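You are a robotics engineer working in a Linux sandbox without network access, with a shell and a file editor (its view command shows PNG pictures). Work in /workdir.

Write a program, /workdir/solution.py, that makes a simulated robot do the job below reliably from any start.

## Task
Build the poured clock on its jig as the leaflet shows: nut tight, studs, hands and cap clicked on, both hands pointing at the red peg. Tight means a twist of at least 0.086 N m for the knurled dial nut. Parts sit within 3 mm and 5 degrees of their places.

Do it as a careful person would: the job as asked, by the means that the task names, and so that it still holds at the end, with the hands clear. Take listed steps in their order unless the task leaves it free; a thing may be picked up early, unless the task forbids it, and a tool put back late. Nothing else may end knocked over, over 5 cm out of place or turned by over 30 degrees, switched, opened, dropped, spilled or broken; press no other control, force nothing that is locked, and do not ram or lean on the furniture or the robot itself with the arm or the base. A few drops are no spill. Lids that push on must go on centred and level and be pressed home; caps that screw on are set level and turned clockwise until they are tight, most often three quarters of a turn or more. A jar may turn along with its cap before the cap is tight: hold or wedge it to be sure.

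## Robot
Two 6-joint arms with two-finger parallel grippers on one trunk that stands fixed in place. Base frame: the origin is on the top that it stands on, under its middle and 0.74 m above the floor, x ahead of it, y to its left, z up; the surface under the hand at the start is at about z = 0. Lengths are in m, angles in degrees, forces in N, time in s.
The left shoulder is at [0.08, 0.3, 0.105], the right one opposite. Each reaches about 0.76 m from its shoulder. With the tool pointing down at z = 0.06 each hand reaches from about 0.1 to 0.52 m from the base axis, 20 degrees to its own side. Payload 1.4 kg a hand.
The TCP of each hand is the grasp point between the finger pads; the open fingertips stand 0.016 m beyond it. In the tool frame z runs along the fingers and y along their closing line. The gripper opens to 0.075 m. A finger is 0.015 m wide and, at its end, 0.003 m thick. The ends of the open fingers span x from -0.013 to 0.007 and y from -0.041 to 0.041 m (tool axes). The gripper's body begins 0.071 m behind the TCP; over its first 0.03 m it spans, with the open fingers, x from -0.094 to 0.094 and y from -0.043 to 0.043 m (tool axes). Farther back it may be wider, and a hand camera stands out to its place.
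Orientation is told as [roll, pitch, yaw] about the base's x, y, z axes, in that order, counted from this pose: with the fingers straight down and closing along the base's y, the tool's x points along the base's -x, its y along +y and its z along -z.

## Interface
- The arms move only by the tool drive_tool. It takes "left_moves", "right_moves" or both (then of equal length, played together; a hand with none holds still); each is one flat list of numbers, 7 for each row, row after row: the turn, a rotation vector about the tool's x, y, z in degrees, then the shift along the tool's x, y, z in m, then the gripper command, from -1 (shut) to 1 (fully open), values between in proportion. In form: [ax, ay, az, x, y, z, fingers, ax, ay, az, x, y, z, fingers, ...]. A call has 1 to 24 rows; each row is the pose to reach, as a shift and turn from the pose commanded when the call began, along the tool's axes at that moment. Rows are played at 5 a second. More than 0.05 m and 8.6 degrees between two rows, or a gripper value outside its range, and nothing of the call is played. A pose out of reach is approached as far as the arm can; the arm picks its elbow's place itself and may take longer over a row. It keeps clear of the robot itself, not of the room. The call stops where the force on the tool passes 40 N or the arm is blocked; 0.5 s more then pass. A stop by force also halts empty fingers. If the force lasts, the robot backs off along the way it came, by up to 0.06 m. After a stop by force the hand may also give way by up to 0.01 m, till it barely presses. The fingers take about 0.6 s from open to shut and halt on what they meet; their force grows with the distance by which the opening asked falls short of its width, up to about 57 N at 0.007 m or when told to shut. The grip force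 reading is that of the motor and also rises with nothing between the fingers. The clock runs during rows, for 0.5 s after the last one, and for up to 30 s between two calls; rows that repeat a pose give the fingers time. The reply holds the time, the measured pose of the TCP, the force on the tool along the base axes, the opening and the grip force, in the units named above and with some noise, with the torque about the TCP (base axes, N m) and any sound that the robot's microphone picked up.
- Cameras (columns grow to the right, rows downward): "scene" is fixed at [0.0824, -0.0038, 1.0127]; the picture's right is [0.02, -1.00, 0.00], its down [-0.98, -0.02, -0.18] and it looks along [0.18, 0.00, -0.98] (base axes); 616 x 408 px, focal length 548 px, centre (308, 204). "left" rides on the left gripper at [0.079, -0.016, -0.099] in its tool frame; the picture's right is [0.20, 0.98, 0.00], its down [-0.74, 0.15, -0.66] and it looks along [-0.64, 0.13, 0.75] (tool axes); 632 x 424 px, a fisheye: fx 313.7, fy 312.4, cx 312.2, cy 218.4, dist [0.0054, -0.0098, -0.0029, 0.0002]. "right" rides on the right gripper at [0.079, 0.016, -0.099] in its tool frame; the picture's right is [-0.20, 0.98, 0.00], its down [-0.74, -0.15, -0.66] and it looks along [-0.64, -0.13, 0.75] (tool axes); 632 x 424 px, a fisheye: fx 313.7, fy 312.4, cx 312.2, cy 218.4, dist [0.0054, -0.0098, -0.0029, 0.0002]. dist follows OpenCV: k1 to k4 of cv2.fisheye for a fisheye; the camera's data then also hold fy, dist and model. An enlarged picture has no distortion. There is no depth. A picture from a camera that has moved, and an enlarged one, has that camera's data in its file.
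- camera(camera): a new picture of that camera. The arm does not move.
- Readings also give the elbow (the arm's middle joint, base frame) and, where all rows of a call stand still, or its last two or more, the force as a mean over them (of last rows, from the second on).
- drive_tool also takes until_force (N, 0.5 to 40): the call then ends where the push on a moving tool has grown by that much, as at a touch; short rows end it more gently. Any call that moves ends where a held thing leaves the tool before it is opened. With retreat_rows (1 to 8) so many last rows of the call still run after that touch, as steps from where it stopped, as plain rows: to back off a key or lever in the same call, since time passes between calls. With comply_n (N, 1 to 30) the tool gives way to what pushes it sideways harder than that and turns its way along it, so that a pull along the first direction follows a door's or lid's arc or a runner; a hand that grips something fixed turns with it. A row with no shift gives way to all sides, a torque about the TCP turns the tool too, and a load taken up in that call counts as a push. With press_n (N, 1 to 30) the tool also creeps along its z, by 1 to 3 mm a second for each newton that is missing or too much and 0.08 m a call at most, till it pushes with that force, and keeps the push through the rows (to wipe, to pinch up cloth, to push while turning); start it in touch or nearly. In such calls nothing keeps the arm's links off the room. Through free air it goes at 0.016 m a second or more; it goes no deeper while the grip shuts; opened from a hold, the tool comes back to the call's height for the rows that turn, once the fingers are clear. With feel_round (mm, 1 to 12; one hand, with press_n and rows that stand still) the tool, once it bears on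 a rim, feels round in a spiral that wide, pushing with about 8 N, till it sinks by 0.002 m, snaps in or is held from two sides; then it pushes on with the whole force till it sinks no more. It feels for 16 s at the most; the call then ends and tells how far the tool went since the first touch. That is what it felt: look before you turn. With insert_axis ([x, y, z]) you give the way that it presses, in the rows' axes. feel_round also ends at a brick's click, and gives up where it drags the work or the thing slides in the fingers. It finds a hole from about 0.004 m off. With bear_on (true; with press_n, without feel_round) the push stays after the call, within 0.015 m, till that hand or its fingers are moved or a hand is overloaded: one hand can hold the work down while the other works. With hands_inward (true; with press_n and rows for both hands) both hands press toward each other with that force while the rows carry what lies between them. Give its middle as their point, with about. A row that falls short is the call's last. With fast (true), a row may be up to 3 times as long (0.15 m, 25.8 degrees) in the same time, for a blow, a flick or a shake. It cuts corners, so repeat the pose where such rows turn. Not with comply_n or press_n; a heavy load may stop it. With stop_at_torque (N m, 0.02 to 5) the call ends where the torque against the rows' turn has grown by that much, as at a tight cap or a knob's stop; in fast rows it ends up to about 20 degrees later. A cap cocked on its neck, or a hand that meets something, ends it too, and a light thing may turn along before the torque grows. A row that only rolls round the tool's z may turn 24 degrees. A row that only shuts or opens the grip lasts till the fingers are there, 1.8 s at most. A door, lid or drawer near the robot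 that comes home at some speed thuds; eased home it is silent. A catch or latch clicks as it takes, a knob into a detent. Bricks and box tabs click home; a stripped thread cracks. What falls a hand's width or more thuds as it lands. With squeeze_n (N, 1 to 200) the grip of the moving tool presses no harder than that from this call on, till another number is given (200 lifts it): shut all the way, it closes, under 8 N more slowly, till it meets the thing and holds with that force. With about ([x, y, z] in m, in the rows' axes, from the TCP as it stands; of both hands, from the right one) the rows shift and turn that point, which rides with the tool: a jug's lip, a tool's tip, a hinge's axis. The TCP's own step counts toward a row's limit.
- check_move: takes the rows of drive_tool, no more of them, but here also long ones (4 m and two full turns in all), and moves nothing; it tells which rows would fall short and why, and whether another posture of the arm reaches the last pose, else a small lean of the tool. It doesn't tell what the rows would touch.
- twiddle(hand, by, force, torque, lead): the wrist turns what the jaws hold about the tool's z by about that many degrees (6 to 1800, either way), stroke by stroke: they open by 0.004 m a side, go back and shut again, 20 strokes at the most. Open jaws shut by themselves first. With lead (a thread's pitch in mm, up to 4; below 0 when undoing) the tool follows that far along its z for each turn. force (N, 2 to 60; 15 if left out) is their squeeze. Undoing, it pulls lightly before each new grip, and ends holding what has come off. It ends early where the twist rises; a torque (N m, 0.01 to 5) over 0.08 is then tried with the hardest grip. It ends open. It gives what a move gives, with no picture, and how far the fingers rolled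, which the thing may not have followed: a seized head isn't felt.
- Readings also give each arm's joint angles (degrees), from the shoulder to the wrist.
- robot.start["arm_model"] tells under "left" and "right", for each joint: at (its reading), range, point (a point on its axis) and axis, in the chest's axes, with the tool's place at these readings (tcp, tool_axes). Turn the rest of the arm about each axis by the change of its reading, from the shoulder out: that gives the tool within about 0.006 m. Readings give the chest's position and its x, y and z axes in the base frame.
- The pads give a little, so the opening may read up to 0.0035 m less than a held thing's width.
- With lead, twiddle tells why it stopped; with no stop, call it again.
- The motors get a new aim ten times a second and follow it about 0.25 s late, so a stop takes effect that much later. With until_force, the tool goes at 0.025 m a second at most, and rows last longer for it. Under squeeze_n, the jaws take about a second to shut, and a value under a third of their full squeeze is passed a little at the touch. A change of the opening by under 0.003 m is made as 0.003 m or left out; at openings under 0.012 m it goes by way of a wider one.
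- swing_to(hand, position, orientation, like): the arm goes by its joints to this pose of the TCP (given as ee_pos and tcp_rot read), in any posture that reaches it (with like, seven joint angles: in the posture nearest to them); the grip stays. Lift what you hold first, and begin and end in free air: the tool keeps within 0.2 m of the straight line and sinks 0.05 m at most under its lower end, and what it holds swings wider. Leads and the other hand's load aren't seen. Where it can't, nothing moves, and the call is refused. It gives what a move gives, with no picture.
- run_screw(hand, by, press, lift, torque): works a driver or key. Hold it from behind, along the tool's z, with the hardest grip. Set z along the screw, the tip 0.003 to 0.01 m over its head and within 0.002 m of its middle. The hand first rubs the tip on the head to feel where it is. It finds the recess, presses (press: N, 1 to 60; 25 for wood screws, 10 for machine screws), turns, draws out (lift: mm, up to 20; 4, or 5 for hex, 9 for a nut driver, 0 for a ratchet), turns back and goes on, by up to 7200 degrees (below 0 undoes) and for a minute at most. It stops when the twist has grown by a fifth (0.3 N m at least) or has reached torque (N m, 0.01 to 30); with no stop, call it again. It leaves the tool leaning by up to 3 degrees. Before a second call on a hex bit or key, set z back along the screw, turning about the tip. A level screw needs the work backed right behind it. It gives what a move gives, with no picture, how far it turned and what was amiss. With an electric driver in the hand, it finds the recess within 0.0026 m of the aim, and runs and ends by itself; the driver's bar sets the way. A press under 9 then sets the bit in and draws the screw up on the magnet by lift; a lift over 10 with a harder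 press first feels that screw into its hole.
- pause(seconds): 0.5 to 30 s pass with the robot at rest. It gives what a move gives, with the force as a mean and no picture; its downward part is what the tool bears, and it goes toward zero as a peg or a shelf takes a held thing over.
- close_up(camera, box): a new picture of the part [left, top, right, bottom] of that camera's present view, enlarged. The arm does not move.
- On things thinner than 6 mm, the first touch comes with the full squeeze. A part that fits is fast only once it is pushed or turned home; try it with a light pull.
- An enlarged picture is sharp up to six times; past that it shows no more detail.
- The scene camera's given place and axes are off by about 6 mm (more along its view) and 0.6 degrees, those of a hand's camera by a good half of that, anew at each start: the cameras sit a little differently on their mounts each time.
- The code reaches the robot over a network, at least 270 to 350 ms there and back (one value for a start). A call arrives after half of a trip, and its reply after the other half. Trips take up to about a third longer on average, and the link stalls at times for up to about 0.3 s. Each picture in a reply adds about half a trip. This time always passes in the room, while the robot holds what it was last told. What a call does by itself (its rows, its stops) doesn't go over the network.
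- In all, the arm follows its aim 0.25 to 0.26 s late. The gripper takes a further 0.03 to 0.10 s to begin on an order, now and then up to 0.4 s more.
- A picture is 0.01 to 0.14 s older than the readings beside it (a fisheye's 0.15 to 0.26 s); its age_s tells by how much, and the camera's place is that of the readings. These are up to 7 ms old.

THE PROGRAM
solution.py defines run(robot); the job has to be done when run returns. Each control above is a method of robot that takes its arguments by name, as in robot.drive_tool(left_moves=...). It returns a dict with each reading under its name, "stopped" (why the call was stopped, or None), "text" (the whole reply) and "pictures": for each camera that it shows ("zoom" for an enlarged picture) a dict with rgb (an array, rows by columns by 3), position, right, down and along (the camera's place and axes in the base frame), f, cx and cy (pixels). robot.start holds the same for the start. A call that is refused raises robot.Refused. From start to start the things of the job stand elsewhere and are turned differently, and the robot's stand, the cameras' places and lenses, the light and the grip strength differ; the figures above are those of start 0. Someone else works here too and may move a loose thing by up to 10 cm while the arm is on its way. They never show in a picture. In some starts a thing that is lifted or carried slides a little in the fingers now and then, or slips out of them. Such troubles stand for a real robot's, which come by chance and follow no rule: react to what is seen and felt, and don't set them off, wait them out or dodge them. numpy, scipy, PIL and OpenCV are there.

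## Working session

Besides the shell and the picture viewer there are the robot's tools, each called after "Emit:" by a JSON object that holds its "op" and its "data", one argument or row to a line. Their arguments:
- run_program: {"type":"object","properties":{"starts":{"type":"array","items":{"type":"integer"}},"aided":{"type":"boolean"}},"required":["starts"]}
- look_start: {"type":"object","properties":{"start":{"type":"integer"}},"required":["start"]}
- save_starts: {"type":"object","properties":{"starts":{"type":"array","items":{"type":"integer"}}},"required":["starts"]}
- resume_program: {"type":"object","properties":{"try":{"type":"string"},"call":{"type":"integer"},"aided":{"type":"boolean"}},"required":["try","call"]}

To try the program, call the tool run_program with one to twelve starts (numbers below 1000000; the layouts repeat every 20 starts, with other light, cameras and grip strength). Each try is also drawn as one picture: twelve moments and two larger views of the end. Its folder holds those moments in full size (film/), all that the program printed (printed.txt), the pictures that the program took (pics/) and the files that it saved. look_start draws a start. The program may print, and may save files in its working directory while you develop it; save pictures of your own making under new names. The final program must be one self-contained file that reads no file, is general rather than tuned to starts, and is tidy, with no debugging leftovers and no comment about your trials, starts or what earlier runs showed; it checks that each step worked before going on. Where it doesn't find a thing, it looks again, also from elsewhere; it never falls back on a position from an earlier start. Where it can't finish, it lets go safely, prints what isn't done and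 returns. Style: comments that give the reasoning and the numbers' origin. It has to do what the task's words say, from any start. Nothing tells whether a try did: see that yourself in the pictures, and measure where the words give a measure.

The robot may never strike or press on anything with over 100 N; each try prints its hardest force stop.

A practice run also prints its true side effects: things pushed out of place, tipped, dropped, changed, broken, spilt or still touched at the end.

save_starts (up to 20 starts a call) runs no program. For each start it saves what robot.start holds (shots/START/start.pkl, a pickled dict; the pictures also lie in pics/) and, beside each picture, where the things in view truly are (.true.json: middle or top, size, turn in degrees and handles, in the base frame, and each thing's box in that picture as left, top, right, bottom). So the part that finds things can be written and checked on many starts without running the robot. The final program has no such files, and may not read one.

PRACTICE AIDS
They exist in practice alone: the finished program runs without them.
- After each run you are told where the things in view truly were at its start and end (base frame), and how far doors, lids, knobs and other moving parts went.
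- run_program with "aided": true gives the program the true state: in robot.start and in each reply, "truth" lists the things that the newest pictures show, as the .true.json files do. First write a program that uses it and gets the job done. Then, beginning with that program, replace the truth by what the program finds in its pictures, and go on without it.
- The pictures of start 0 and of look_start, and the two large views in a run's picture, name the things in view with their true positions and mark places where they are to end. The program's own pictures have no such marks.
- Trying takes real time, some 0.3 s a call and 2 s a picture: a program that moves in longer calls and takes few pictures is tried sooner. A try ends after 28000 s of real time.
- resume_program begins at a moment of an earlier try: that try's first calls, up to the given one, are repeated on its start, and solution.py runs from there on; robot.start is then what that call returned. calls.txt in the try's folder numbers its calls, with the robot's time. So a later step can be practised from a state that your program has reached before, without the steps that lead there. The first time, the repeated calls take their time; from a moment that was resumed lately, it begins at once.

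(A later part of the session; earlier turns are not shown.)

View /workdir/v/a.png

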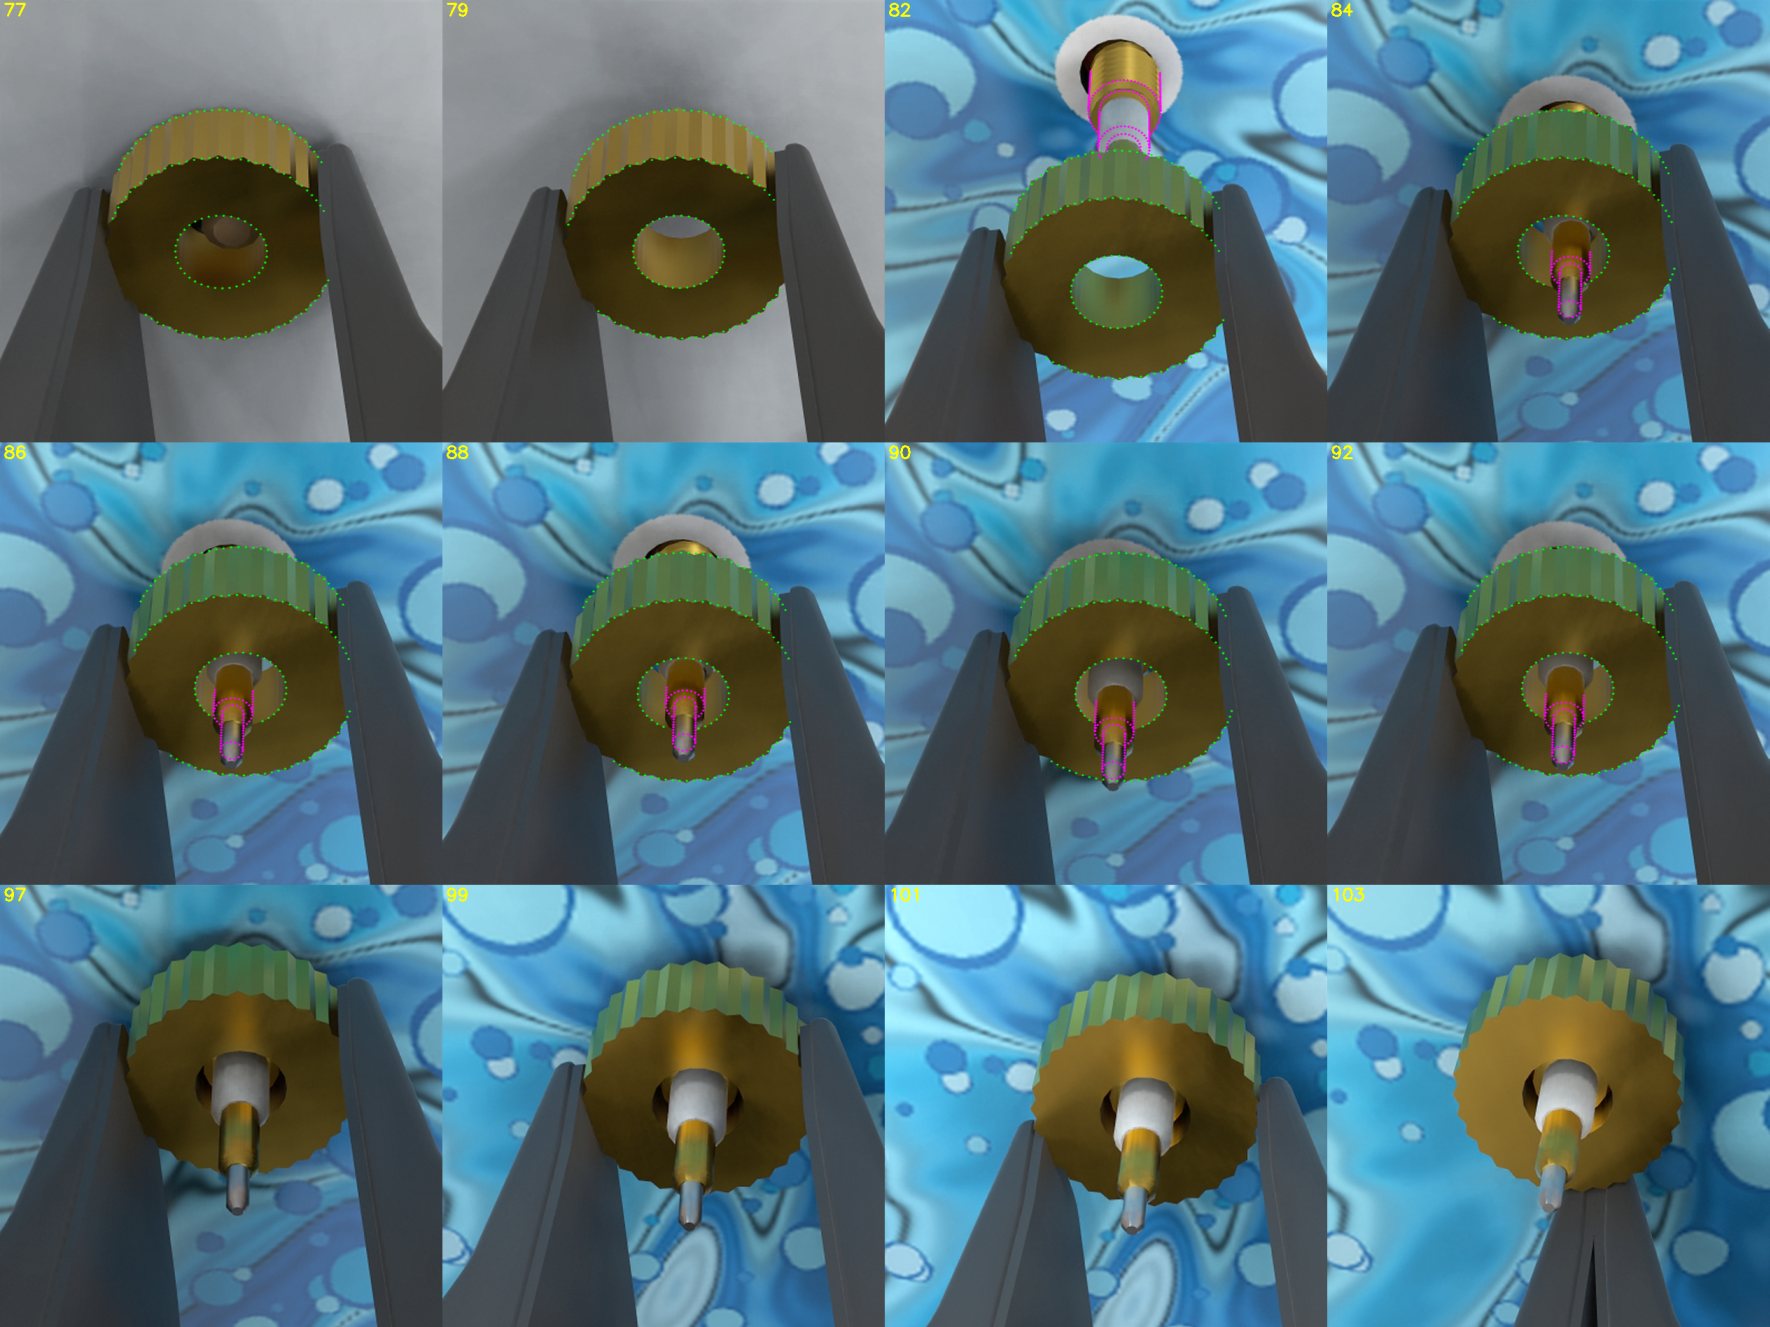

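```bash
cd /workdir && ls -la . src && wc -l src/*.py *.py
```

```text
.:
total 86816
drwxr-xr-x  9 agent agent     4096 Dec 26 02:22 .
drwxr-xr-x 22 root  root      4096 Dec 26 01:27 ..
drwxr-xr-x  2 agent agent     4096 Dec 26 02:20 __pycache__
-rw-r--r--  1 agent agent     1183 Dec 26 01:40 an1.py
-rw-r--r--  1 agent agent 41139243 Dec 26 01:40 ba.pkl
-rw-r--r--  1 agent agent     3524 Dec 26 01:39 ba.py
-rw-r--r--  1 agent agent 40442052 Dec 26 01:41 ba2.pkl
-rw-r--r--  1 agent agent     2638 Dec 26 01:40 ba2.py
-rw-r--r--  1 agent agent     2138 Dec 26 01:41 ba3.py
-rwxr-xr-x  1 agent agent      212 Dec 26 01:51 build.sh
-rw-r--r--  1 agent agent     2210 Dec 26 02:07 dev.py
-rw-r--r--  1 agent agent     2101 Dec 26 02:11 dims.py
-rw-r--r--  1 agent agent     1570 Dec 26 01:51 e3.py
-rw-r--r--  1 agent agent     1701 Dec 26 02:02 e4.py
-rw-r--r--  1 agent agent     1264 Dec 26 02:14 e5.py
-rw-r--r--  1 agent agent     3242 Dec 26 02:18 e6.py
-rw-r--r--  1 agent agent      795 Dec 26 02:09 e7.py
-rw-r--r--  1 agent agent      906 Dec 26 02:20 e8.py
-rw-r--r--  1 agent agent     4362 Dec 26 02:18 ecommon.py
-rw-r--r--  1 agent agent      581 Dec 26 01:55 err6.pkl
-rwxr-xr-x  1 agent agent      290 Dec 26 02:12 lg.sh
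-rw-r--r--  1 agent agent     1409 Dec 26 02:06 lib.py
-rw-r--r--  1 agent agent      827 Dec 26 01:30 mont.py
drwxr-xr-x  2 agent agent     4096 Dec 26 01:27 pics
drwxr-xr-x 17 agent agent     4096 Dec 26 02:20 runs
-rw-r--r--  1 agent agent      743 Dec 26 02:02 sh.py
drwxr-xr-x 22 agent agent     4096 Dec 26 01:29 shots
-rw-r--r--  1 agent agent    41338 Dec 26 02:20 solution.py
drwxr-xr-x  2 agent agent     4096 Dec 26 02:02 src
-rw-r--r--  1 agent agent  2368551 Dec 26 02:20 st_face.pkl
-rw-r--r--  1 agent agent  2368939 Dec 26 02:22 st_nut0.pkl
-rw-r--r--  1 agent agent  2368363 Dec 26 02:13 st_washer.pkl
drwxr-xr-x  3 agent agent     4096 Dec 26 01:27 start0
-rw-r--r--  1 agent agent     1280 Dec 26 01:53 t1.py
-rw-r--r--  1 agent agent     3924 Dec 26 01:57 t2.py
-rw-r--r--  1 agent agent      656 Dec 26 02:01 t3.py
-rw-r--r--  1 agent agent      539 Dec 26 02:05 t4.py
-rw-r--r--  1 agent agent      450 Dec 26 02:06 t5.py
-rw-r--r--  1 agent agent      896 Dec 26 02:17 t6.py
-rw-r--r--  1 agent agent      939 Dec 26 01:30 tr.py
drwxr-xr-x  2 agent agent     4096 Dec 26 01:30 v
-rw-r--r--  1 agent agent     1952 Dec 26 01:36 x0.py

src:
total 56
drwxr-xr-x 2 agent agent  4096 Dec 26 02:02 .
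drwxr-xr-x 9 agent agent  4096 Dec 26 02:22 ..
-rw-r--r-- 1 agent agent  8359 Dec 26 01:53 a_core.py
-rw-r--r-- 1 agent agent  9216 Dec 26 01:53 b_calib.py
-rw-r--r-- 1 agent agent  7282 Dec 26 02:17 c_arm.py
-rw-r--r-- 1 agent agent 11316 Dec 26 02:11 d_fit.py
-rw-r--r-- 1 agent agent  2049 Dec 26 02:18 e_parts.py
   217 src/a_core.py
   154 src/b_calib.py
   164 src/c_arm.py
   201 src/d_fit.py
    33 src/e_parts.py
    25 an1.py
    60 ba.py
    35 ba2.py
    37 ba3.py
    38 dev.py
    29 dims.py
    30 e3.py
    33 e4.py
    18 e5.py
    46 e6.py
    15 e7.py
    13 e8.py
    65 ecommon.py
    25 lib.py
    16 mont.py
    15 sh.py
   820 solution.py
    22 t1.py
    56 t2.py
    14 t3.py
     9 t4.py
     7 t5.py
    11 t6.py
    17 tr.py
    40 x0.py
  2265 total
```

```bash
cd /workdir && cat src/a_core.py src/c_arm.py
```

```text
import itertools

import cv2
import numpy as np
from scipy.optimize import least_squares
from scipy.spatial.transform import Rotation

MM = 0.001
UP = np.array([0.0, 0.0, 1.0])
HANDS = ("right", "left")


class Trouble(Exception):
    """A step that cannot be finished."""


def note(*words):
    """Dev log (replaced in development)."""


# ---------------------------------------------------------------- geometry

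def unit(v):
    v = np.asarray(v, float)
    return v / np.maximum(np.linalg.norm(v, axis=-1, keepdims=True), 1e-12)


def length(v):
    return float(np.linalg.norm(v))


def turn(vector):
    """Rotation matrix of a rotation vector in degrees."""
    return Rotation.from_rotvec(vector, degrees=True).as_matrix()


def turn_of(matrix):
    return Rotation.from_matrix(matrix).as_rotvec(degrees=True)


def wrap(angle, period=360.0):
    return (angle + period / 2) % period - period / 2


def heading(angle):
    return np.array([np.cos(np.radians(angle)), np.sin(np.radians(angle)), 0.0])


def bearing(v):
    return float(np.degrees(np.arctan2(v[1], v[0])))


def flat(v, z=0.0):
    return np.array([v[0], v[1], z])


def skew(v):
    return np.cross(np.eye(3), np.asarray(v)[..., None, :])


class Pose:
    """A frame: place p and axes R (columns)."""

    def __init__(self, p=(0, 0, 0), R=None):
        self.p = np.array(p, float)
        self.R = np.eye(3) if R is None else np.array(R, float)

    def __matmul__(self, other):
        if isinstance(other, Pose):
            return Pose(self.p + self.R @ other.p, self.R @ other.R)
        return np.asarray(other, float) @ self.R.T + self.p

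    def inv(self):
        return Pose(-self.R.T @ self.p, self.R.T)

    def moved(self, shift):
        return Pose(self.p + shift, self.R)

    def toward(self, other, part):
        return Pose(self.p + part * (other.p - self.p), turn(part * turn_of(other.R @ self.R.T)) @ self.R)


def about(point, vector):
    """The turn by a rotation vector round a point."""
    R = turn(vector)
    return Pose(point - R @ point, R)


FINGERS_DOWN = np.diag([-1.0, 1.0, -1.0])


def tool_axes(yaw, lean=0.0, roll=0.0):
    """Tool axes with the camera looking along yaw; lean swings the fingertips that way, roll to its left."""
    return turn([0, 0, yaw]) @ turn([0, -lean, 0]) @ turn([roll, 0, 0]) @ FINGERS_DOWN


# ---------------------------------------------------------------- pictures

class Picture:
    """A picture with its lens and the pose of its camera (columns: right, down, along)."""

    def __init__(self, data):
        self.rgb = data["rgb"]
        axes = np.column_stack([data["right"], data["down"], data["along"]])
        self.given = Pose(data["position"], Rotation.from_matrix(axes).as_matrix())
        self.pose = self.given
        self.focal = np.array([data["f"], data.get("fy", data["f"])])
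        self.centre = np.array([data["cx"], data["cy"]])
        self.dist = np.array(data["dist"]) if data.get("model") == "fisheye" else None
        self.size = np.array(self.rgb.shape[1::-1])

    def _stretch(self, angle):
        return 1 + sum(k * angle ** (2 * i + 2) for i, k in enumerate(self.dist))

    def pixels_of(self, v):
        """Pixels of directions in the camera's axes."""
        if self.dist is None:
            return self.centre + self.focal * v[..., :2] / np.maximum(v[..., 2:], 1e-4)
        off_axis = np.linalg.norm(v[..., :2], axis=-1, keepdims=True)
        angle = np.minimum(np.arctan2(off_axis, v[..., 2:]), 1.5)
        return self.centre + self.focal * angle * self._stretch(angle) * unit(v[..., :2])

    def project(self, points):
        return self.pixels_of(self.pose.inv() @ points)

    def rays(self, pixels):
        """Unit directions, in the camera's axes, of pixels."""
        v = (np.asarray(pixels, float) - self.centre) / self.focal
        if self.dist is None:
            return unit(np.concatenate([v, np.ones_like(v[..., :1])], -1))
        angle = bent = np.linalg.norm(v, axis=-1, keepdims=True)
        for _ in range(6):
            angle = bent / self._stretch(angle)
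        return np.concatenate([np.sin(angle) * unit(v), np.cos(angle)], -1)

    def on_level(self, pixels, z):
        """Where the pixels' rays meet the level z."""
        d = self.rays(pixels) @ self.pose.R.T
        return self.pose.p + d * (z - self.pose.p[2]) / np.minimum(d[..., 2:], -1e-3)

    def inside(self, pixels, margin=0):
        return np.all((pixels >= margin) & (pixels <= self.size - 1 - margin), axis=-1)


def sample(image, pixels):
    """Bilinear values of an image at an (n, m, 2) array of pixels."""
    return cv2.remap(image, np.asarray(pixels, np.float32), None, cv2.INTER_LINEAR, borderMode=cv2.BORDER_REPLICATE)


# ---------------------------------------------------------------- arm model

JOINTS = [0, 1, 3, 4, 5, 6]  # the third of the seven readings is no joint on these arms

# Layout of an arm's error vector, and how large each kind is expected to be.
OFFSET, SAG, BASE_TURN, BASE_SHIFT, MOUNT_TURN, MOUNT_SHIFT = (
    slice(0, 6), slice(6, 12), slice(12, 15), slice(15, 18), slice(18, 21), slice(21, 24))
ERROR_SPREAD = np.r_[[2.5] * 6, 0.001, 0.05, 0.1, 0.2, 0.2, 0.2, 1.0, 1.0, 0.01, [15 * MM] * 3, [0.3] * 3, [5 * MM] * 3]
ERROR_MEAN = np.r_[[0.0] * 6, 0.0, 0.04, 0.08, 0.4, 0.5, 0.4, [0.0] * 12]


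class ArmModel:
    """Kinematics of one arm, and the errors between its motors' readings and its true pose."""

    def __init__(self, spec, chest):
        self.axis = unit(np.array(spec["axis"])[JOINTS]) @ chest.R.T
        self.point = chest @ np.array(spec["point"])[JOINTS]
        self.home = np.array(spec["at"])[JOINTS]
        self.low, self.high = np.array(spec["range"])[JOINTS].T
        self.tool = chest @ Pose(spec["tcp"], Rotation.from_matrix(np.transpose(spec["tool_axes"])).as_matrix())
        self.errors = ERROR_MEAN.copy()

    def chain(self, q):
        """Axes, axis points and tool pose at the readings q."""
        turns = turn(self.axis * (q - self.home)[:, None])
        moved, axes, points = Pose(), [], []
        for axis, point, R in zip(self.axis, self.point, turns):
            axes.append(moved.R @ axis)
            points.append(moved @ point)
            moved = moved @ Pose(point - R @ point, R)
        return np.array(axes), np.array(points), moved @ self.tool

    def correction(self, q, errors=None):
        """The small motion that takes the tool from where it is read to where it is."""
        errors = self.errors if errors is None else errors
        axes, points, tool = self.chain(q)
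        # Rough link masses (kg); only the shape of the load matters, as the sag per N m is fitted.
        masses = [(1, 1.3, points[1:3].mean(0)), (2, 0.9, points[2:4].mean(0)), (3, 0.4, points[3:5].mean(0)),
                  (5, 1.0, tool @ [-0.043, 0, -0.11])]
        load = np.zeros(6)
        for last, mass, middle in masses:
            load[:last + 1] += np.sum(np.cross(middle - points, -9.8 * mass * UP) * axes, 1)[:last + 1]
        total = about(points[0], errors[BASE_TURN]).moved(errors[BASE_SHIFT])
        for point, R in zip(points, turn(axes * (errors[OFFSET] + errors[SAG] * load)[:, None])):
            total = total @ Pose(point - R @ point, R)
        return total

    def camera(self, q, given, errors=None):
        """True pose of the hand camera from its given one."""
        errors = self.errors if errors is None else errors
        return self.correction(q, errors) @ given @ Pose(errors[MOUNT_SHIFT], turn(errors[MOUNT_TURN]))

    def solve(self, pose, q):
        """Readings that put the read tool at pose (Newton's method from q, limits ignored), or None."""
        q = np.array(q, float)
        for _ in range(40):
            axes, points, tool = self.chain(q)
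            miss = np.r_[pose.p - tool.p, 0.2 * np.radians(turn_of(pose.R @ tool.R.T))]
            if length(miss) < 0.05 * MM:
                return q
            jacobian = np.c_[np.cross(axes, tool.p - points), 0.2 * axes].T
            step = np.degrees(np.linalg.solve(jacobian.T @ jacobian + 1e-6 * np.eye(6), jacobian.T @ miss))
            q += step / max(1.0, np.abs(step).max() / 20)
        return None

    def slack(self, q):
        """Degrees left to the nearest joint limit."""
        return -np.inf if q is None else float(np.minimum(q - self.low, self.high - q).min())


# ---------------------------------------------------------------- moving and looking

FULL_OPENING = 0.075
SWING = np.array([1, 1, -1, 1, 1, 1.3])  # how the joints share a shake


class Arm:
    """One arm, worked in true poses: the calibration is applied on the way to and from the robot."""

    def __init__(self, cell, hand):
        self.cell, self.hand = cell, hand
        start = cell.robot.start
        chest = Pose(start["chest position"], np.transpose(start["chest axes"]))
        self.model = ArmModel(cell.spec[hand], chest)
        self.side = 1 if hand == "left" else -1
        self.opening = FULL_OPENING  # as last commanded
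        self.fix = Pose()  # from the calibrated tool frame to the frame of the fingers as the camera sees them
        self.aim = None  # the read pose last asked for; None where the robot has taken the measured one instead
        self.make_up = 0.0  # the part of the last move's miss that the next one makes up

    def reading(self, name):
        return np.array(self.cell.readings[f"{self.hand}_{name}"])

    @property
    def q(self):
        return self.reading("joint angles")[JOINTS]

    @property
    def read_pose(self):
        R = Rotation.from_euler("xyz", self.reading("tcp_rot"), degrees=True).as_matrix()
        return Pose(self.reading("ee_pos"), R @ FINGERS_DOWN)

    @property
    def pose(self):
        return self.model.correction(self.q) @ self.read_pose @ self.fix

    @property
    def width(self):
        return float(self.reading("grip_width"))

    def aim_for(self, pose, q):
        """The read pose and joint readings at which the tool truly has this pose."""
        for _ in range(2):
            aim = self.model.correction(q).inv() @ pose @ self.fix.inv()
            found = self.model.solve(aim, q)
            if found is None:
                return aim, None
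            q = found
        return aim, q

    def slack(self, pose):
        """Degrees from the nearest joint limit at this pose, in the usual elbow-up posture."""
        azimuth = bearing(pose.p - self.model.point[0])
        roll = wrap(bearing(pose.R @ [-1, 0, 0.7]) - azimuth)
        seed = [-self.side * azimuth, 15, 95, 60, 90, self.side * roll]
        return self.model.slack(self.aim_for(pose, np.array(seed))[1])

    @property
    def fingers(self):
        return float(np.clip(2 * self.opening / FULL_OPENING - 1, -1, 1))

    def drive(self, rows, **options):
        reply = self.cell.call("drive_tool", **{self.hand + "_moves": [float(v) for v in rows]}, **options)
        if reply["stopped"] or "press_n" in options:
            self.aim = None
        return reply

    def go(self, *targets, opening=None, stride=0.035, touch=False, shake=0.0, **options):
        """Move in straight lines through the targets; the last call's reply is returned.

        touch: the move is meant to end against something.
        shake: degrees by which all joints swing to and fro, dying away over the last 14 rows. This works off
        their friction and play, and cuts the scatter at the fingertips from 1 mm to 0.3 mm.
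        """
        if opening is not None:
            self.opening = opening
        poses, last = [], self.pose
        for target in targets:
            poses += line(last, target, stride)
            last = target
        swings = np.zeros(len(poses))
        if shake:
            poses += [last] * (15 - min(len(poses), 9) if touch else 14)
            swings = np.r_[np.zeros(len(poses) - 15), shake * np.linspace(1, 0, 15) * (-1) ** np.arange(15)]
        for first in range(0, len(poses), 24):
            base = self.read_pose if self.aim is None else self.aim.toward(self.read_pose, self.make_up)
            q, rows = self.q, []
            for pose, swing in list(zip(poses, swings))[first:first + 24]:
                self.aim, found = self.aim_for(pose, q)
                q = q if found is None else found
                step = base.inv() @ self.aim
                if swing:
                    step = step @ self.model.chain(q)[2].inv() @ self.model.chain(q + swing * SWING)[2]
                rows += [*turn_of(step.R), *step.p, self.fingers]
            reply = self.drive(rows, **options)
            # Rows count from the commanded pose. A miss after a shake is a real offset and is made up in the next
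            # move; otherwise it is mostly friction, and against a thing it is the push.
            self.make_up = 0.0 if touch else 0.7 if shake else 0.3
            if reply["stopped"] or not touch and length(self.aim.p - self.read_pose.p) > 5 * MM:
                self.aim = None
                break
        return reply

    def settle(self, target, shake=0.45, **options):
        """Come to a pose closely."""
        for _ in range(3):
            self.go(target, shake=shake, **options)
            if length(target.p - self.pose.p) < 0.9 * MM:
                break

    def set_fingers(self, opening, rows=3, **options):
        self.opening = opening
        return self.drive(([0.0] * 6 + [self.fingers]) * rows, **options)

    def _placed(self, data):
        picture = Picture(data)
        picture.hand, picture.q = self.hand, self.q
        picture.pose = self.model.camera(picture.q, picture.given)
        picture.tool, picture.opening = self.pose, self.width
        return picture

    def picture(self):
        return self._placed(self.cell.call("camera", camera=self.hand)["pictures"][self.hand])

    def view(self):
        """The hand camera's present view, for projecting only."""
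        view = Picture(self.cell.lens[self.hand])
        view.pose = self.model.camera(self.q, self.read_pose @ self.cell.mount[self.hand])
        return view

    def close_up(self, points, margin=0.01):
        """An enlarged picture that shows the points with a margin (m) round them."""
        view, points = self.view(), np.atleast_2d(points)
        pixels = view.project(points)
        pad = margin * view.focal[0] / np.linalg.norm(points - view.pose.p, axis=1).min()
        middle, half = (pixels.min(0) + pixels.max(0)) / 2, max(np.ptp(pixels, axis=0).max() / 2 + pad, 45)
        half = min(half, view.size[1] / 2 - 1)
        middle = np.clip(middle, half, view.size - 1 - half)
        box = [int(v) for v in np.r_[middle - half, middle + half]]
        return self._placed(self.cell.call("close_up", camera=self.hand, box=box)["pictures"]["zoom"])


def line(start, end, stride):
    """Poses from start (left out) to end, in steps that drive_tool accepts."""
    steps = int(np.ceil(max(length(end.p - start.p) / stride, length(turn_of(end.R @ start.R.T)) / 7.0, 1)))
    return [start.toward(end, (i + 1) / steps) for i in range(steps)]


class Cell:
    """The robot with its latest readings."""

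    def __init__(self, robot):
        self.robot, self.readings, self.spec = robot, robot.start, robot.start["arm_model"]
        self.lens = robot.start["pictures"]
        self.arms = {hand: Arm(self, hand) for hand in HANDS}
        self.mount = {hand: arm.read_pose.inv() @ Picture(self.lens[hand]).given for hand, arm in self.arms.items()}

    def call(self, name, **arguments):
        reply = getattr(self.robot, name)(**arguments)
        if "left_ee_pos" in reply:
            self.readings = reply
        return reply
```

```bash
cd /workdir && cat src/d_fit.py src/e_parts.py
```

```text
# ---------------------------------------------------------------- fitting outlines to pictures

class Shape:
    """A part's edges in its own frame, given in mm.

    rounds: upright cylinders (x, y, radius, bottom, top); blocks: convex prisms (corners anticlockwise, bottom, top);
    rings: circles (x, y, radius, z) such as the mouths of holes; lines: open polylines;
    cushion: a square box with rounded edges (half width, height, radius), of which only the outline shows clearly.
    """

    def __init__(self, rounds=(), blocks=(), rings=(), lines=(), cushion=None, spacing=1.0):
        self.rounds = np.reshape(np.array(rounds, float), (-1, 5)) * MM
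        self.blocks = [(np.array(corners) * MM, low * MM, high * MM) for corners, low, high in blocks]
        self.spacing = spacing * MM
        rings = [np.array(ring) * MM for ring in rings]
        lines = [np.array(points) * MM for points in lines]
        for x, y, radius, low, high in self.rounds:
            rings += [(x, y, radius, low), (x, y, radius, high)]
        for corners, low, high in self.blocks:
            lines += [np.array([(*c, z) for c in [*corners, corners[0]]]) for z in (low, high)]
            lines += [np.array([(*c, low), (*c, high)]) for c in corners]
        pieces = [self._along(a, b) for points in lines for a, b in zip(points, points[1:])]
        for x, y, radius, z in rings:
            a = np.linspace(0, 2 * np.pi, max(int(2 * np.pi * radius / self.spacing), 8), endpoint=False)
            pieces.append(np.c_[x + radius * np.cos(a), y + radius * np.sin(a), z + 0 * a, -np.sin(a), np.cos(a), 0 * a])
        self.fixed = np.vstack(pieces)
        self.rounding = 0.0
        if cushion:
            half, height, self.rounding = np.array(cushion) * MM
            self.core = np.array([[-half, -half, 0], [half, half, height]]) + [[self.rounding], [-self.rounding]]
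            ends = np.array(list(itertools.product(*self.core.T)))
            self.spine = np.vstack([self._along(a, b) for a, b in itertools.combinations(ends, 2) if sum(a != b) == 1])

    def _along(self, a, b):
        count = max(int(round(length(np.subtract(b, a)) / self.spacing)), 1)
        points = a + np.outer((np.arange(count) + 0.5) / count, np.subtract(b, a))
        return np.c_[points, np.tile(unit(np.subtract(b, a)), (count, 1))]

    def contains(self, points, skin=0.05 * MM):
        inside = np.zeros(points.shape[:-1], bool)
        x, y, z = np.moveaxis(points, -1, 0)
        for cx, cy, radius, low, high in self.rounds:
            inside |= ((x - cx) ** 2 + (y - cy) ** 2 < (radius - skin) ** 2) & (z > low + skin) & (z < high - skin)
        for corners, low, high in self.blocks:
            within = (z > low + skin) & (z < high - skin)
            for a, b in zip(corners, np.roll(corners, -1, 0)):
                along = unit(b - a)
                within &= along[0] * (y - a[1]) - along[1] * (x - a[0]) > skin
            inside |= within
        if self.rounding:
            inside |= np.linalg.norm(points - np.clip(points, *self.core), axis=-1) < self.rounding - skin
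        return inside

    def edges(self, eye):
        """Points and directions of the edges that show from eye (own frame)."""
        pieces = [self.fixed]
        for x, y, radius, low, high in self.rounds:
            toward = eye[:2] - (x, y)
            if length(toward) > 1.5 * radius:
                for sign in (-1, 1):
                    side = (x, y, 0) + radius * heading(bearing(toward) + sign * np.degrees(np.arccos(radius / length(toward))))
                    pieces.append(self._along(flat(side, low), flat(side, high)))
        if self.rounding:
            out = self.rounding * unit(np.cross(self.spine[:, 3:], eye - self.spine[:, :3]))
            pieces += [self.spine + sign * np.c_[out, 0 * out] for sign in (1, -1)]
        edges = np.vstack(pieces)
        edges = edges[~self.contains(sight_lines(edges[:, :3], eye)).any(1)]
        return edges[:, :3], edges[:, 3:]


def sight_lines(points, eye):
    """Points along the way from each point to the eye, dense near the start."""
    return points[:, None] + unit(eye - points)[:, None] * np.geomspace(0.3 * MM, 0.11, 40)[:, None]


# The fingers in the tool frame, measured in close-ups. The edge on the camera's side is straight, the tip is
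# 10.5 mm wide, and the far edge ramps away at 39 degrees; they thicken from 2.5 mm at the tip.
TIP_Z, TIP_NEAR, TIP_FAR = 16 * MM, 6 * MM, -4.4 * MM


def in_fingers(points, opening, margin=0.0):
    """Which points (tool frame) lie in a finger, or in the gripper's body, grown by a margin."""
    x, y, z = np.moveaxis(points, -1, 0)
    up = TIP_Z - z
    across = np.abs(y) - opening / 2
    thickness = 2.5 * MM + 0.17 * up + 0.15 * np.maximum(up - 0.025, 0)
    finger = ((up > -margin) & (x < TIP_NEAR + margin) & (x > TIP_FAR - 0.8 * np.maximum(up, 0) - margin)
              & (across > -margin) & (across < thickness + margin))
    return finger | ((z < margin - 0.071) & (x < 0.012 + margin) & (x > -0.094) & (np.abs(y) < 0.043 + margin))


class Edges:
    """A picture prepared for outline fitting."""

    def __init__(self, picture):
        self.picture = picture
        self.image = cv2.GaussianBlur(np.sqrt(picture.rgb.astype(np.float32) + 8), (0, 0), 1.2)
        gx, gy = (cv2.Sobel(self.image, cv2.CV_32F, dx, 1 - dx, scale=0.125) for dx in (1, 0))
        xx, yy, xy = (gx * gx).sum(2), (gy * gy).sum(2), (gx * gy).sum(2)
        # The slope that counts as half an edge: well over the grain, which the flattest quarter of the picture shows.
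        self.floor = max(4 * np.sqrt(np.percentile(xx + yy, 25)), 0.04)
        # Edge direction as a doubled angle, so that clutter averages out to nothing.
        self.field = np.dstack([xx - yy, 2 * xy]) / (xx + yy + self.floor ** 2)[..., None]
        self.blurred = {}

    def outline(self, shape, pose, hidden_by=()):
        """The shape's visible edge points in the base frame, their pixels and the edges' normals there."""
        picture = self.picture
        points, directions = shape.edges(pose.inv() @ picture.pose.p)
        points, directions = pose @ points, directions @ pose.R.T
        pixels = picture.project(points)
        along = picture.project(points + 0.1 * MM * directions) - pixels
        keep = picture.inside(pixels, 4)
        lines = sight_lines(points, picture.pose.p)
        if shape is not FINGER:
            keep &= ~in_fingers(picture.tool.inv() @ lines, picture.opening, 0.5 * MM).any(1)
        for other, where in hidden_by:
            keep &= ~other.contains(where.inv() @ lines, -0.4 * MM).any(1)
        return points[keep], pixels[keep], unit(along[keep])[:, ::-1] * [1, -1]

    def scores(self, pixels, normals, shifts, blur):
        """How well the outline lies along edges (0 for chance, near 1 for all of it) at each pixel shift."""
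        if blur not in self.blurred:
            self.blurred[blur] = cv2.GaussianBlur(self.field, (0, 0), blur)
        doubled = np.c_[normals[:, 0] ** 2 - normals[:, 1] ** 2, 2 * normals[:, 0] * normals[:, 1]]
        found = sample(self.blurred[blur], shifts[:, None] + pixels)
        return np.einsum("snc,nc->s", found, doubled) / max(len(pixels), 1)

    def offsets(self, pixels, normals, reach):
        """Pixels along each normal to the best edge near by, and how distinct that edge is (0 to 1)."""
        steps = np.arange(-reach - 1.5, reach + 2, 0.5)
        profile = sample(self.image, pixels[:, None] + normals[:, None] * steps[:, None])
        slope = np.linalg.norm(profile[:, 2:] - profile[:, :-2], axis=2)
        peaks = np.zeros_like(slope[:, 1:-1])
        middle = slope[:, 1:-1]
        is_peak = (middle >= slope[:, :-2]) & (middle >= slope[:, 2:])
        peaks[is_peak] = np.sqrt(middle[is_peak])
        best = np.argmax(peaks * np.exp(-0.7 * (steps[2:-2] / reach) ** 2), 1)
        rows = np.arange(len(best))
        before, top, after = (slope[rows, best + i] for i in range(3))
        refined = 0.25 * (before - after) / np.minimum(before - 2 * top + after, -1e-6)
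        return steps[2:-2][best] + np.clip(refined, -0.25, 0.25), is_peak[rows, best] * top ** 2 / (top ** 2 + self.floor ** 2)


def nudged(pose, change):
    """A pose turned about its own origin (degrees) and shifted (mm), both along the base axes."""
    return Pose(pose.p + change[3:] * MM, turn(change[:3]) @ pose.R)


def search(edges, shape, poses, reach, hidden_by=()):
    """Try each pose shifted level by up to reach; returns (score, pose) of each, best first."""
    picture, found = edges.picture, []
    for pose in poses:
        _, pixels, normals = edges.outline(shape, pose, hidden_by)
        if len(pixels) < 12:
            continue
        thinned = slice(None, None, max(len(pixels) // 120, 1))
        middle = picture.project(pose.p)
        radius = reach * picture.focal[0] / length(pose.p - picture.pose.p)
        step = max(int(round(radius / 22)), 2)
        grid = np.arange(-(radius // step), radius // step + 1) * step
        shifts = np.stack(np.meshgrid(grid, grid), -1).reshape(-1, 2)
        shifts = shifts[np.linalg.norm(shifts, axis=1) <= radius]
        scores = edges.scores(pixels[thinned], normals[thinned], shifts, step * 0.8)
        found.append((float(scores.max()), Pose(picture.on_level(middle + shifts[scores.argmax()], pose.p[2]), pose.R)))
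    return sorted(found, key=lambda entry: -entry[0])


def refine(views, shape, pose, spread, hidden_by=(), reaches=(9, 6, 4, 3, 2.5), frame=np.eye(3)):
    """Least squares of a shape's pose on the edges of one or more pictures; returns (score, pose).

    spread: how far the pose may be off, in degrees about and mm along the axes of frame.
    """
    basis = np.vstack([np.c_[frame, 0 * frame], np.c_[0 * frame, frame]]) * np.array(spread, float)
    first, state = pose, np.zeros(6)
    for reach in reaches:
        rows = []
        for edges in views:
            points, pixels, normals = edges.outline(shape, pose, hidden_by)
            if len(points) < 6:
                continue
            offsets, weights = edges.offsets(pixels, normals, reach)
            motions = [np.radians(np.cross(b[:3], points - pose.p)) + b[3:] * MM for b in basis.T]
            slope = [100 * np.sum((edges.picture.project(points + 0.01 * m) - pixels) * normals, 1) for m in motions]
            rows.append(np.c_[np.transpose(slope), offsets, weights])
        if not rows:
            return 0.0, pose
        rows, step = np.vstack(rows), np.zeros(6)
        slope, offsets, weights = rows[:, :6], rows[:, 6], rows[:, 7]
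        for _ in range(6):
            # Neighbouring points err together, so each counts as if good to 2 pixels only.
            trust = weights / (1 + ((offsets - slope @ step) / (0.3 * reach)) ** 2) ** 2 / 2.0 ** 2
            step = np.linalg.solve(slope.T * trust @ slope + np.eye(6), slope.T * trust @ offsets - state)
        state += step
        pose = nudged(first, basis @ state)
    outlines = [(edges, *edges.outline(shape, pose, hidden_by)[1:]) for edges in views]
    total = sum(len(pixels) * edges.scores(pixels, normals, np.zeros((1, 2)), 0.7)[0]
                for edges, pixels, normals in outlines if len(pixels))
    return float(total / max(sum(len(pixels) for _, pixels, _ in outlines), 12)), pose


# ---------------------------------------------------------------- the parts (mm, measured in close-ups)

def oblong(x0, x1, y0, y1):
    return [(x0, y0), (x1, y0), (x1, y1), (x0, y1)]


# The outline of the two fingers, fully open: the tip's far edge on the inner face, and the outer edge on the camera's side.
FINGER = Shape(spacing=0.4, lines=[
    [(x, side * (37.5 + out), z) for x, out, z in points] for side in (1, -1) for points in (
        [(5.6, 0, 15.7), (-4.4, 0, 16), (-15.7, 0, 4.6)],
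        [(6, 1.2, 16), (6, 2.1, 16.1), (6, 2.8, 15.2), (6, 5.3, 1), (6, 6.4, -5)])])

# Every part's frame has its origin on its axis, at its underside.
STUD_HOLES = [(60.2, 0), (0, 60.2), (-60.2, 0), (0, -60.2)]
PEG_RADIUS = 79.3
FACE = Shape([(0, 0, 89.9, 0, 5)], rings=[(x, y, radius, 5) for x, y in [(0, 0), (PEG_RADIUS, 0)] + STUD_HOLES
                                        for radius in (4.3, 7.4)])
SHAFT_STEPS = [(0, 0, 4, 16, 34), (0, 0, 2.75, 34, 41.5), (0, 0, 1.8, 41.5, 48.8), (0, 0, 1, 48.8, 54.2)]
MOVEMENT = Shape(SHAFT_STEPS, cushion=(28, 16, 2.5), spacing=0.8)
SHAFT = Shape(SHAFT_STEPS, spacing=0.4)
JIG = Shape([(x, y, 7.8, 18, 38) for x in (50, -50) for y in (50, -50)] + [(PEG_RADIUS, 0, 3, 18, 42)],
            [(oblong(-89.8, 89.8, -74.6, 74.6), 0, 18)]
            + [(oblong(-33, 33, *sorted((29 * s, 33 * s))), 18, 26) for s in (1, -1)]
            + [(oblong(*sorted((29 * t, 33 * t)), *sorted((14 * s, 29 * s))), 18, 26) for s in (1, -1) for t in (1, -1)],
            spacing=2)
WASHER = Shape([(0, 0, 14, 0, 4)], rings=[(0, 0, 4.55, 4)], spacing=0.7)
NUT = Shape([(0, 0, 10.8, 0, 8)], rings=[(0, 0, 4.35, 8)], spacing=0.7)
CAP = Shape([(0, 0, 6.05, 0, 8)], spacing=0.5)
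STUD = Shape([(0, 0, 7, 0, 7.6), (0, 0, 4, -5, 0)], spacing=0.5)
HOUR = Shape([(0, 0, 7.5, 0, 8)], [([(6.5, -3), (31, -5.35), (44.3, 0), (31, 5.35), (6.5, 3)], 2, 3.6)], [(0, 0, 2.9, 8)], spacing=0.7)
MINUTE = Shape([(0, 0, 7.5, 0, 8)], [([(6.5, -2.9), (47, -3.9), (66.5, 0), (47, 3.9), (6.5, 2.9)], 2, 3.6)], [(0, 0, 1.95, 8)], spacing=0.7)
```

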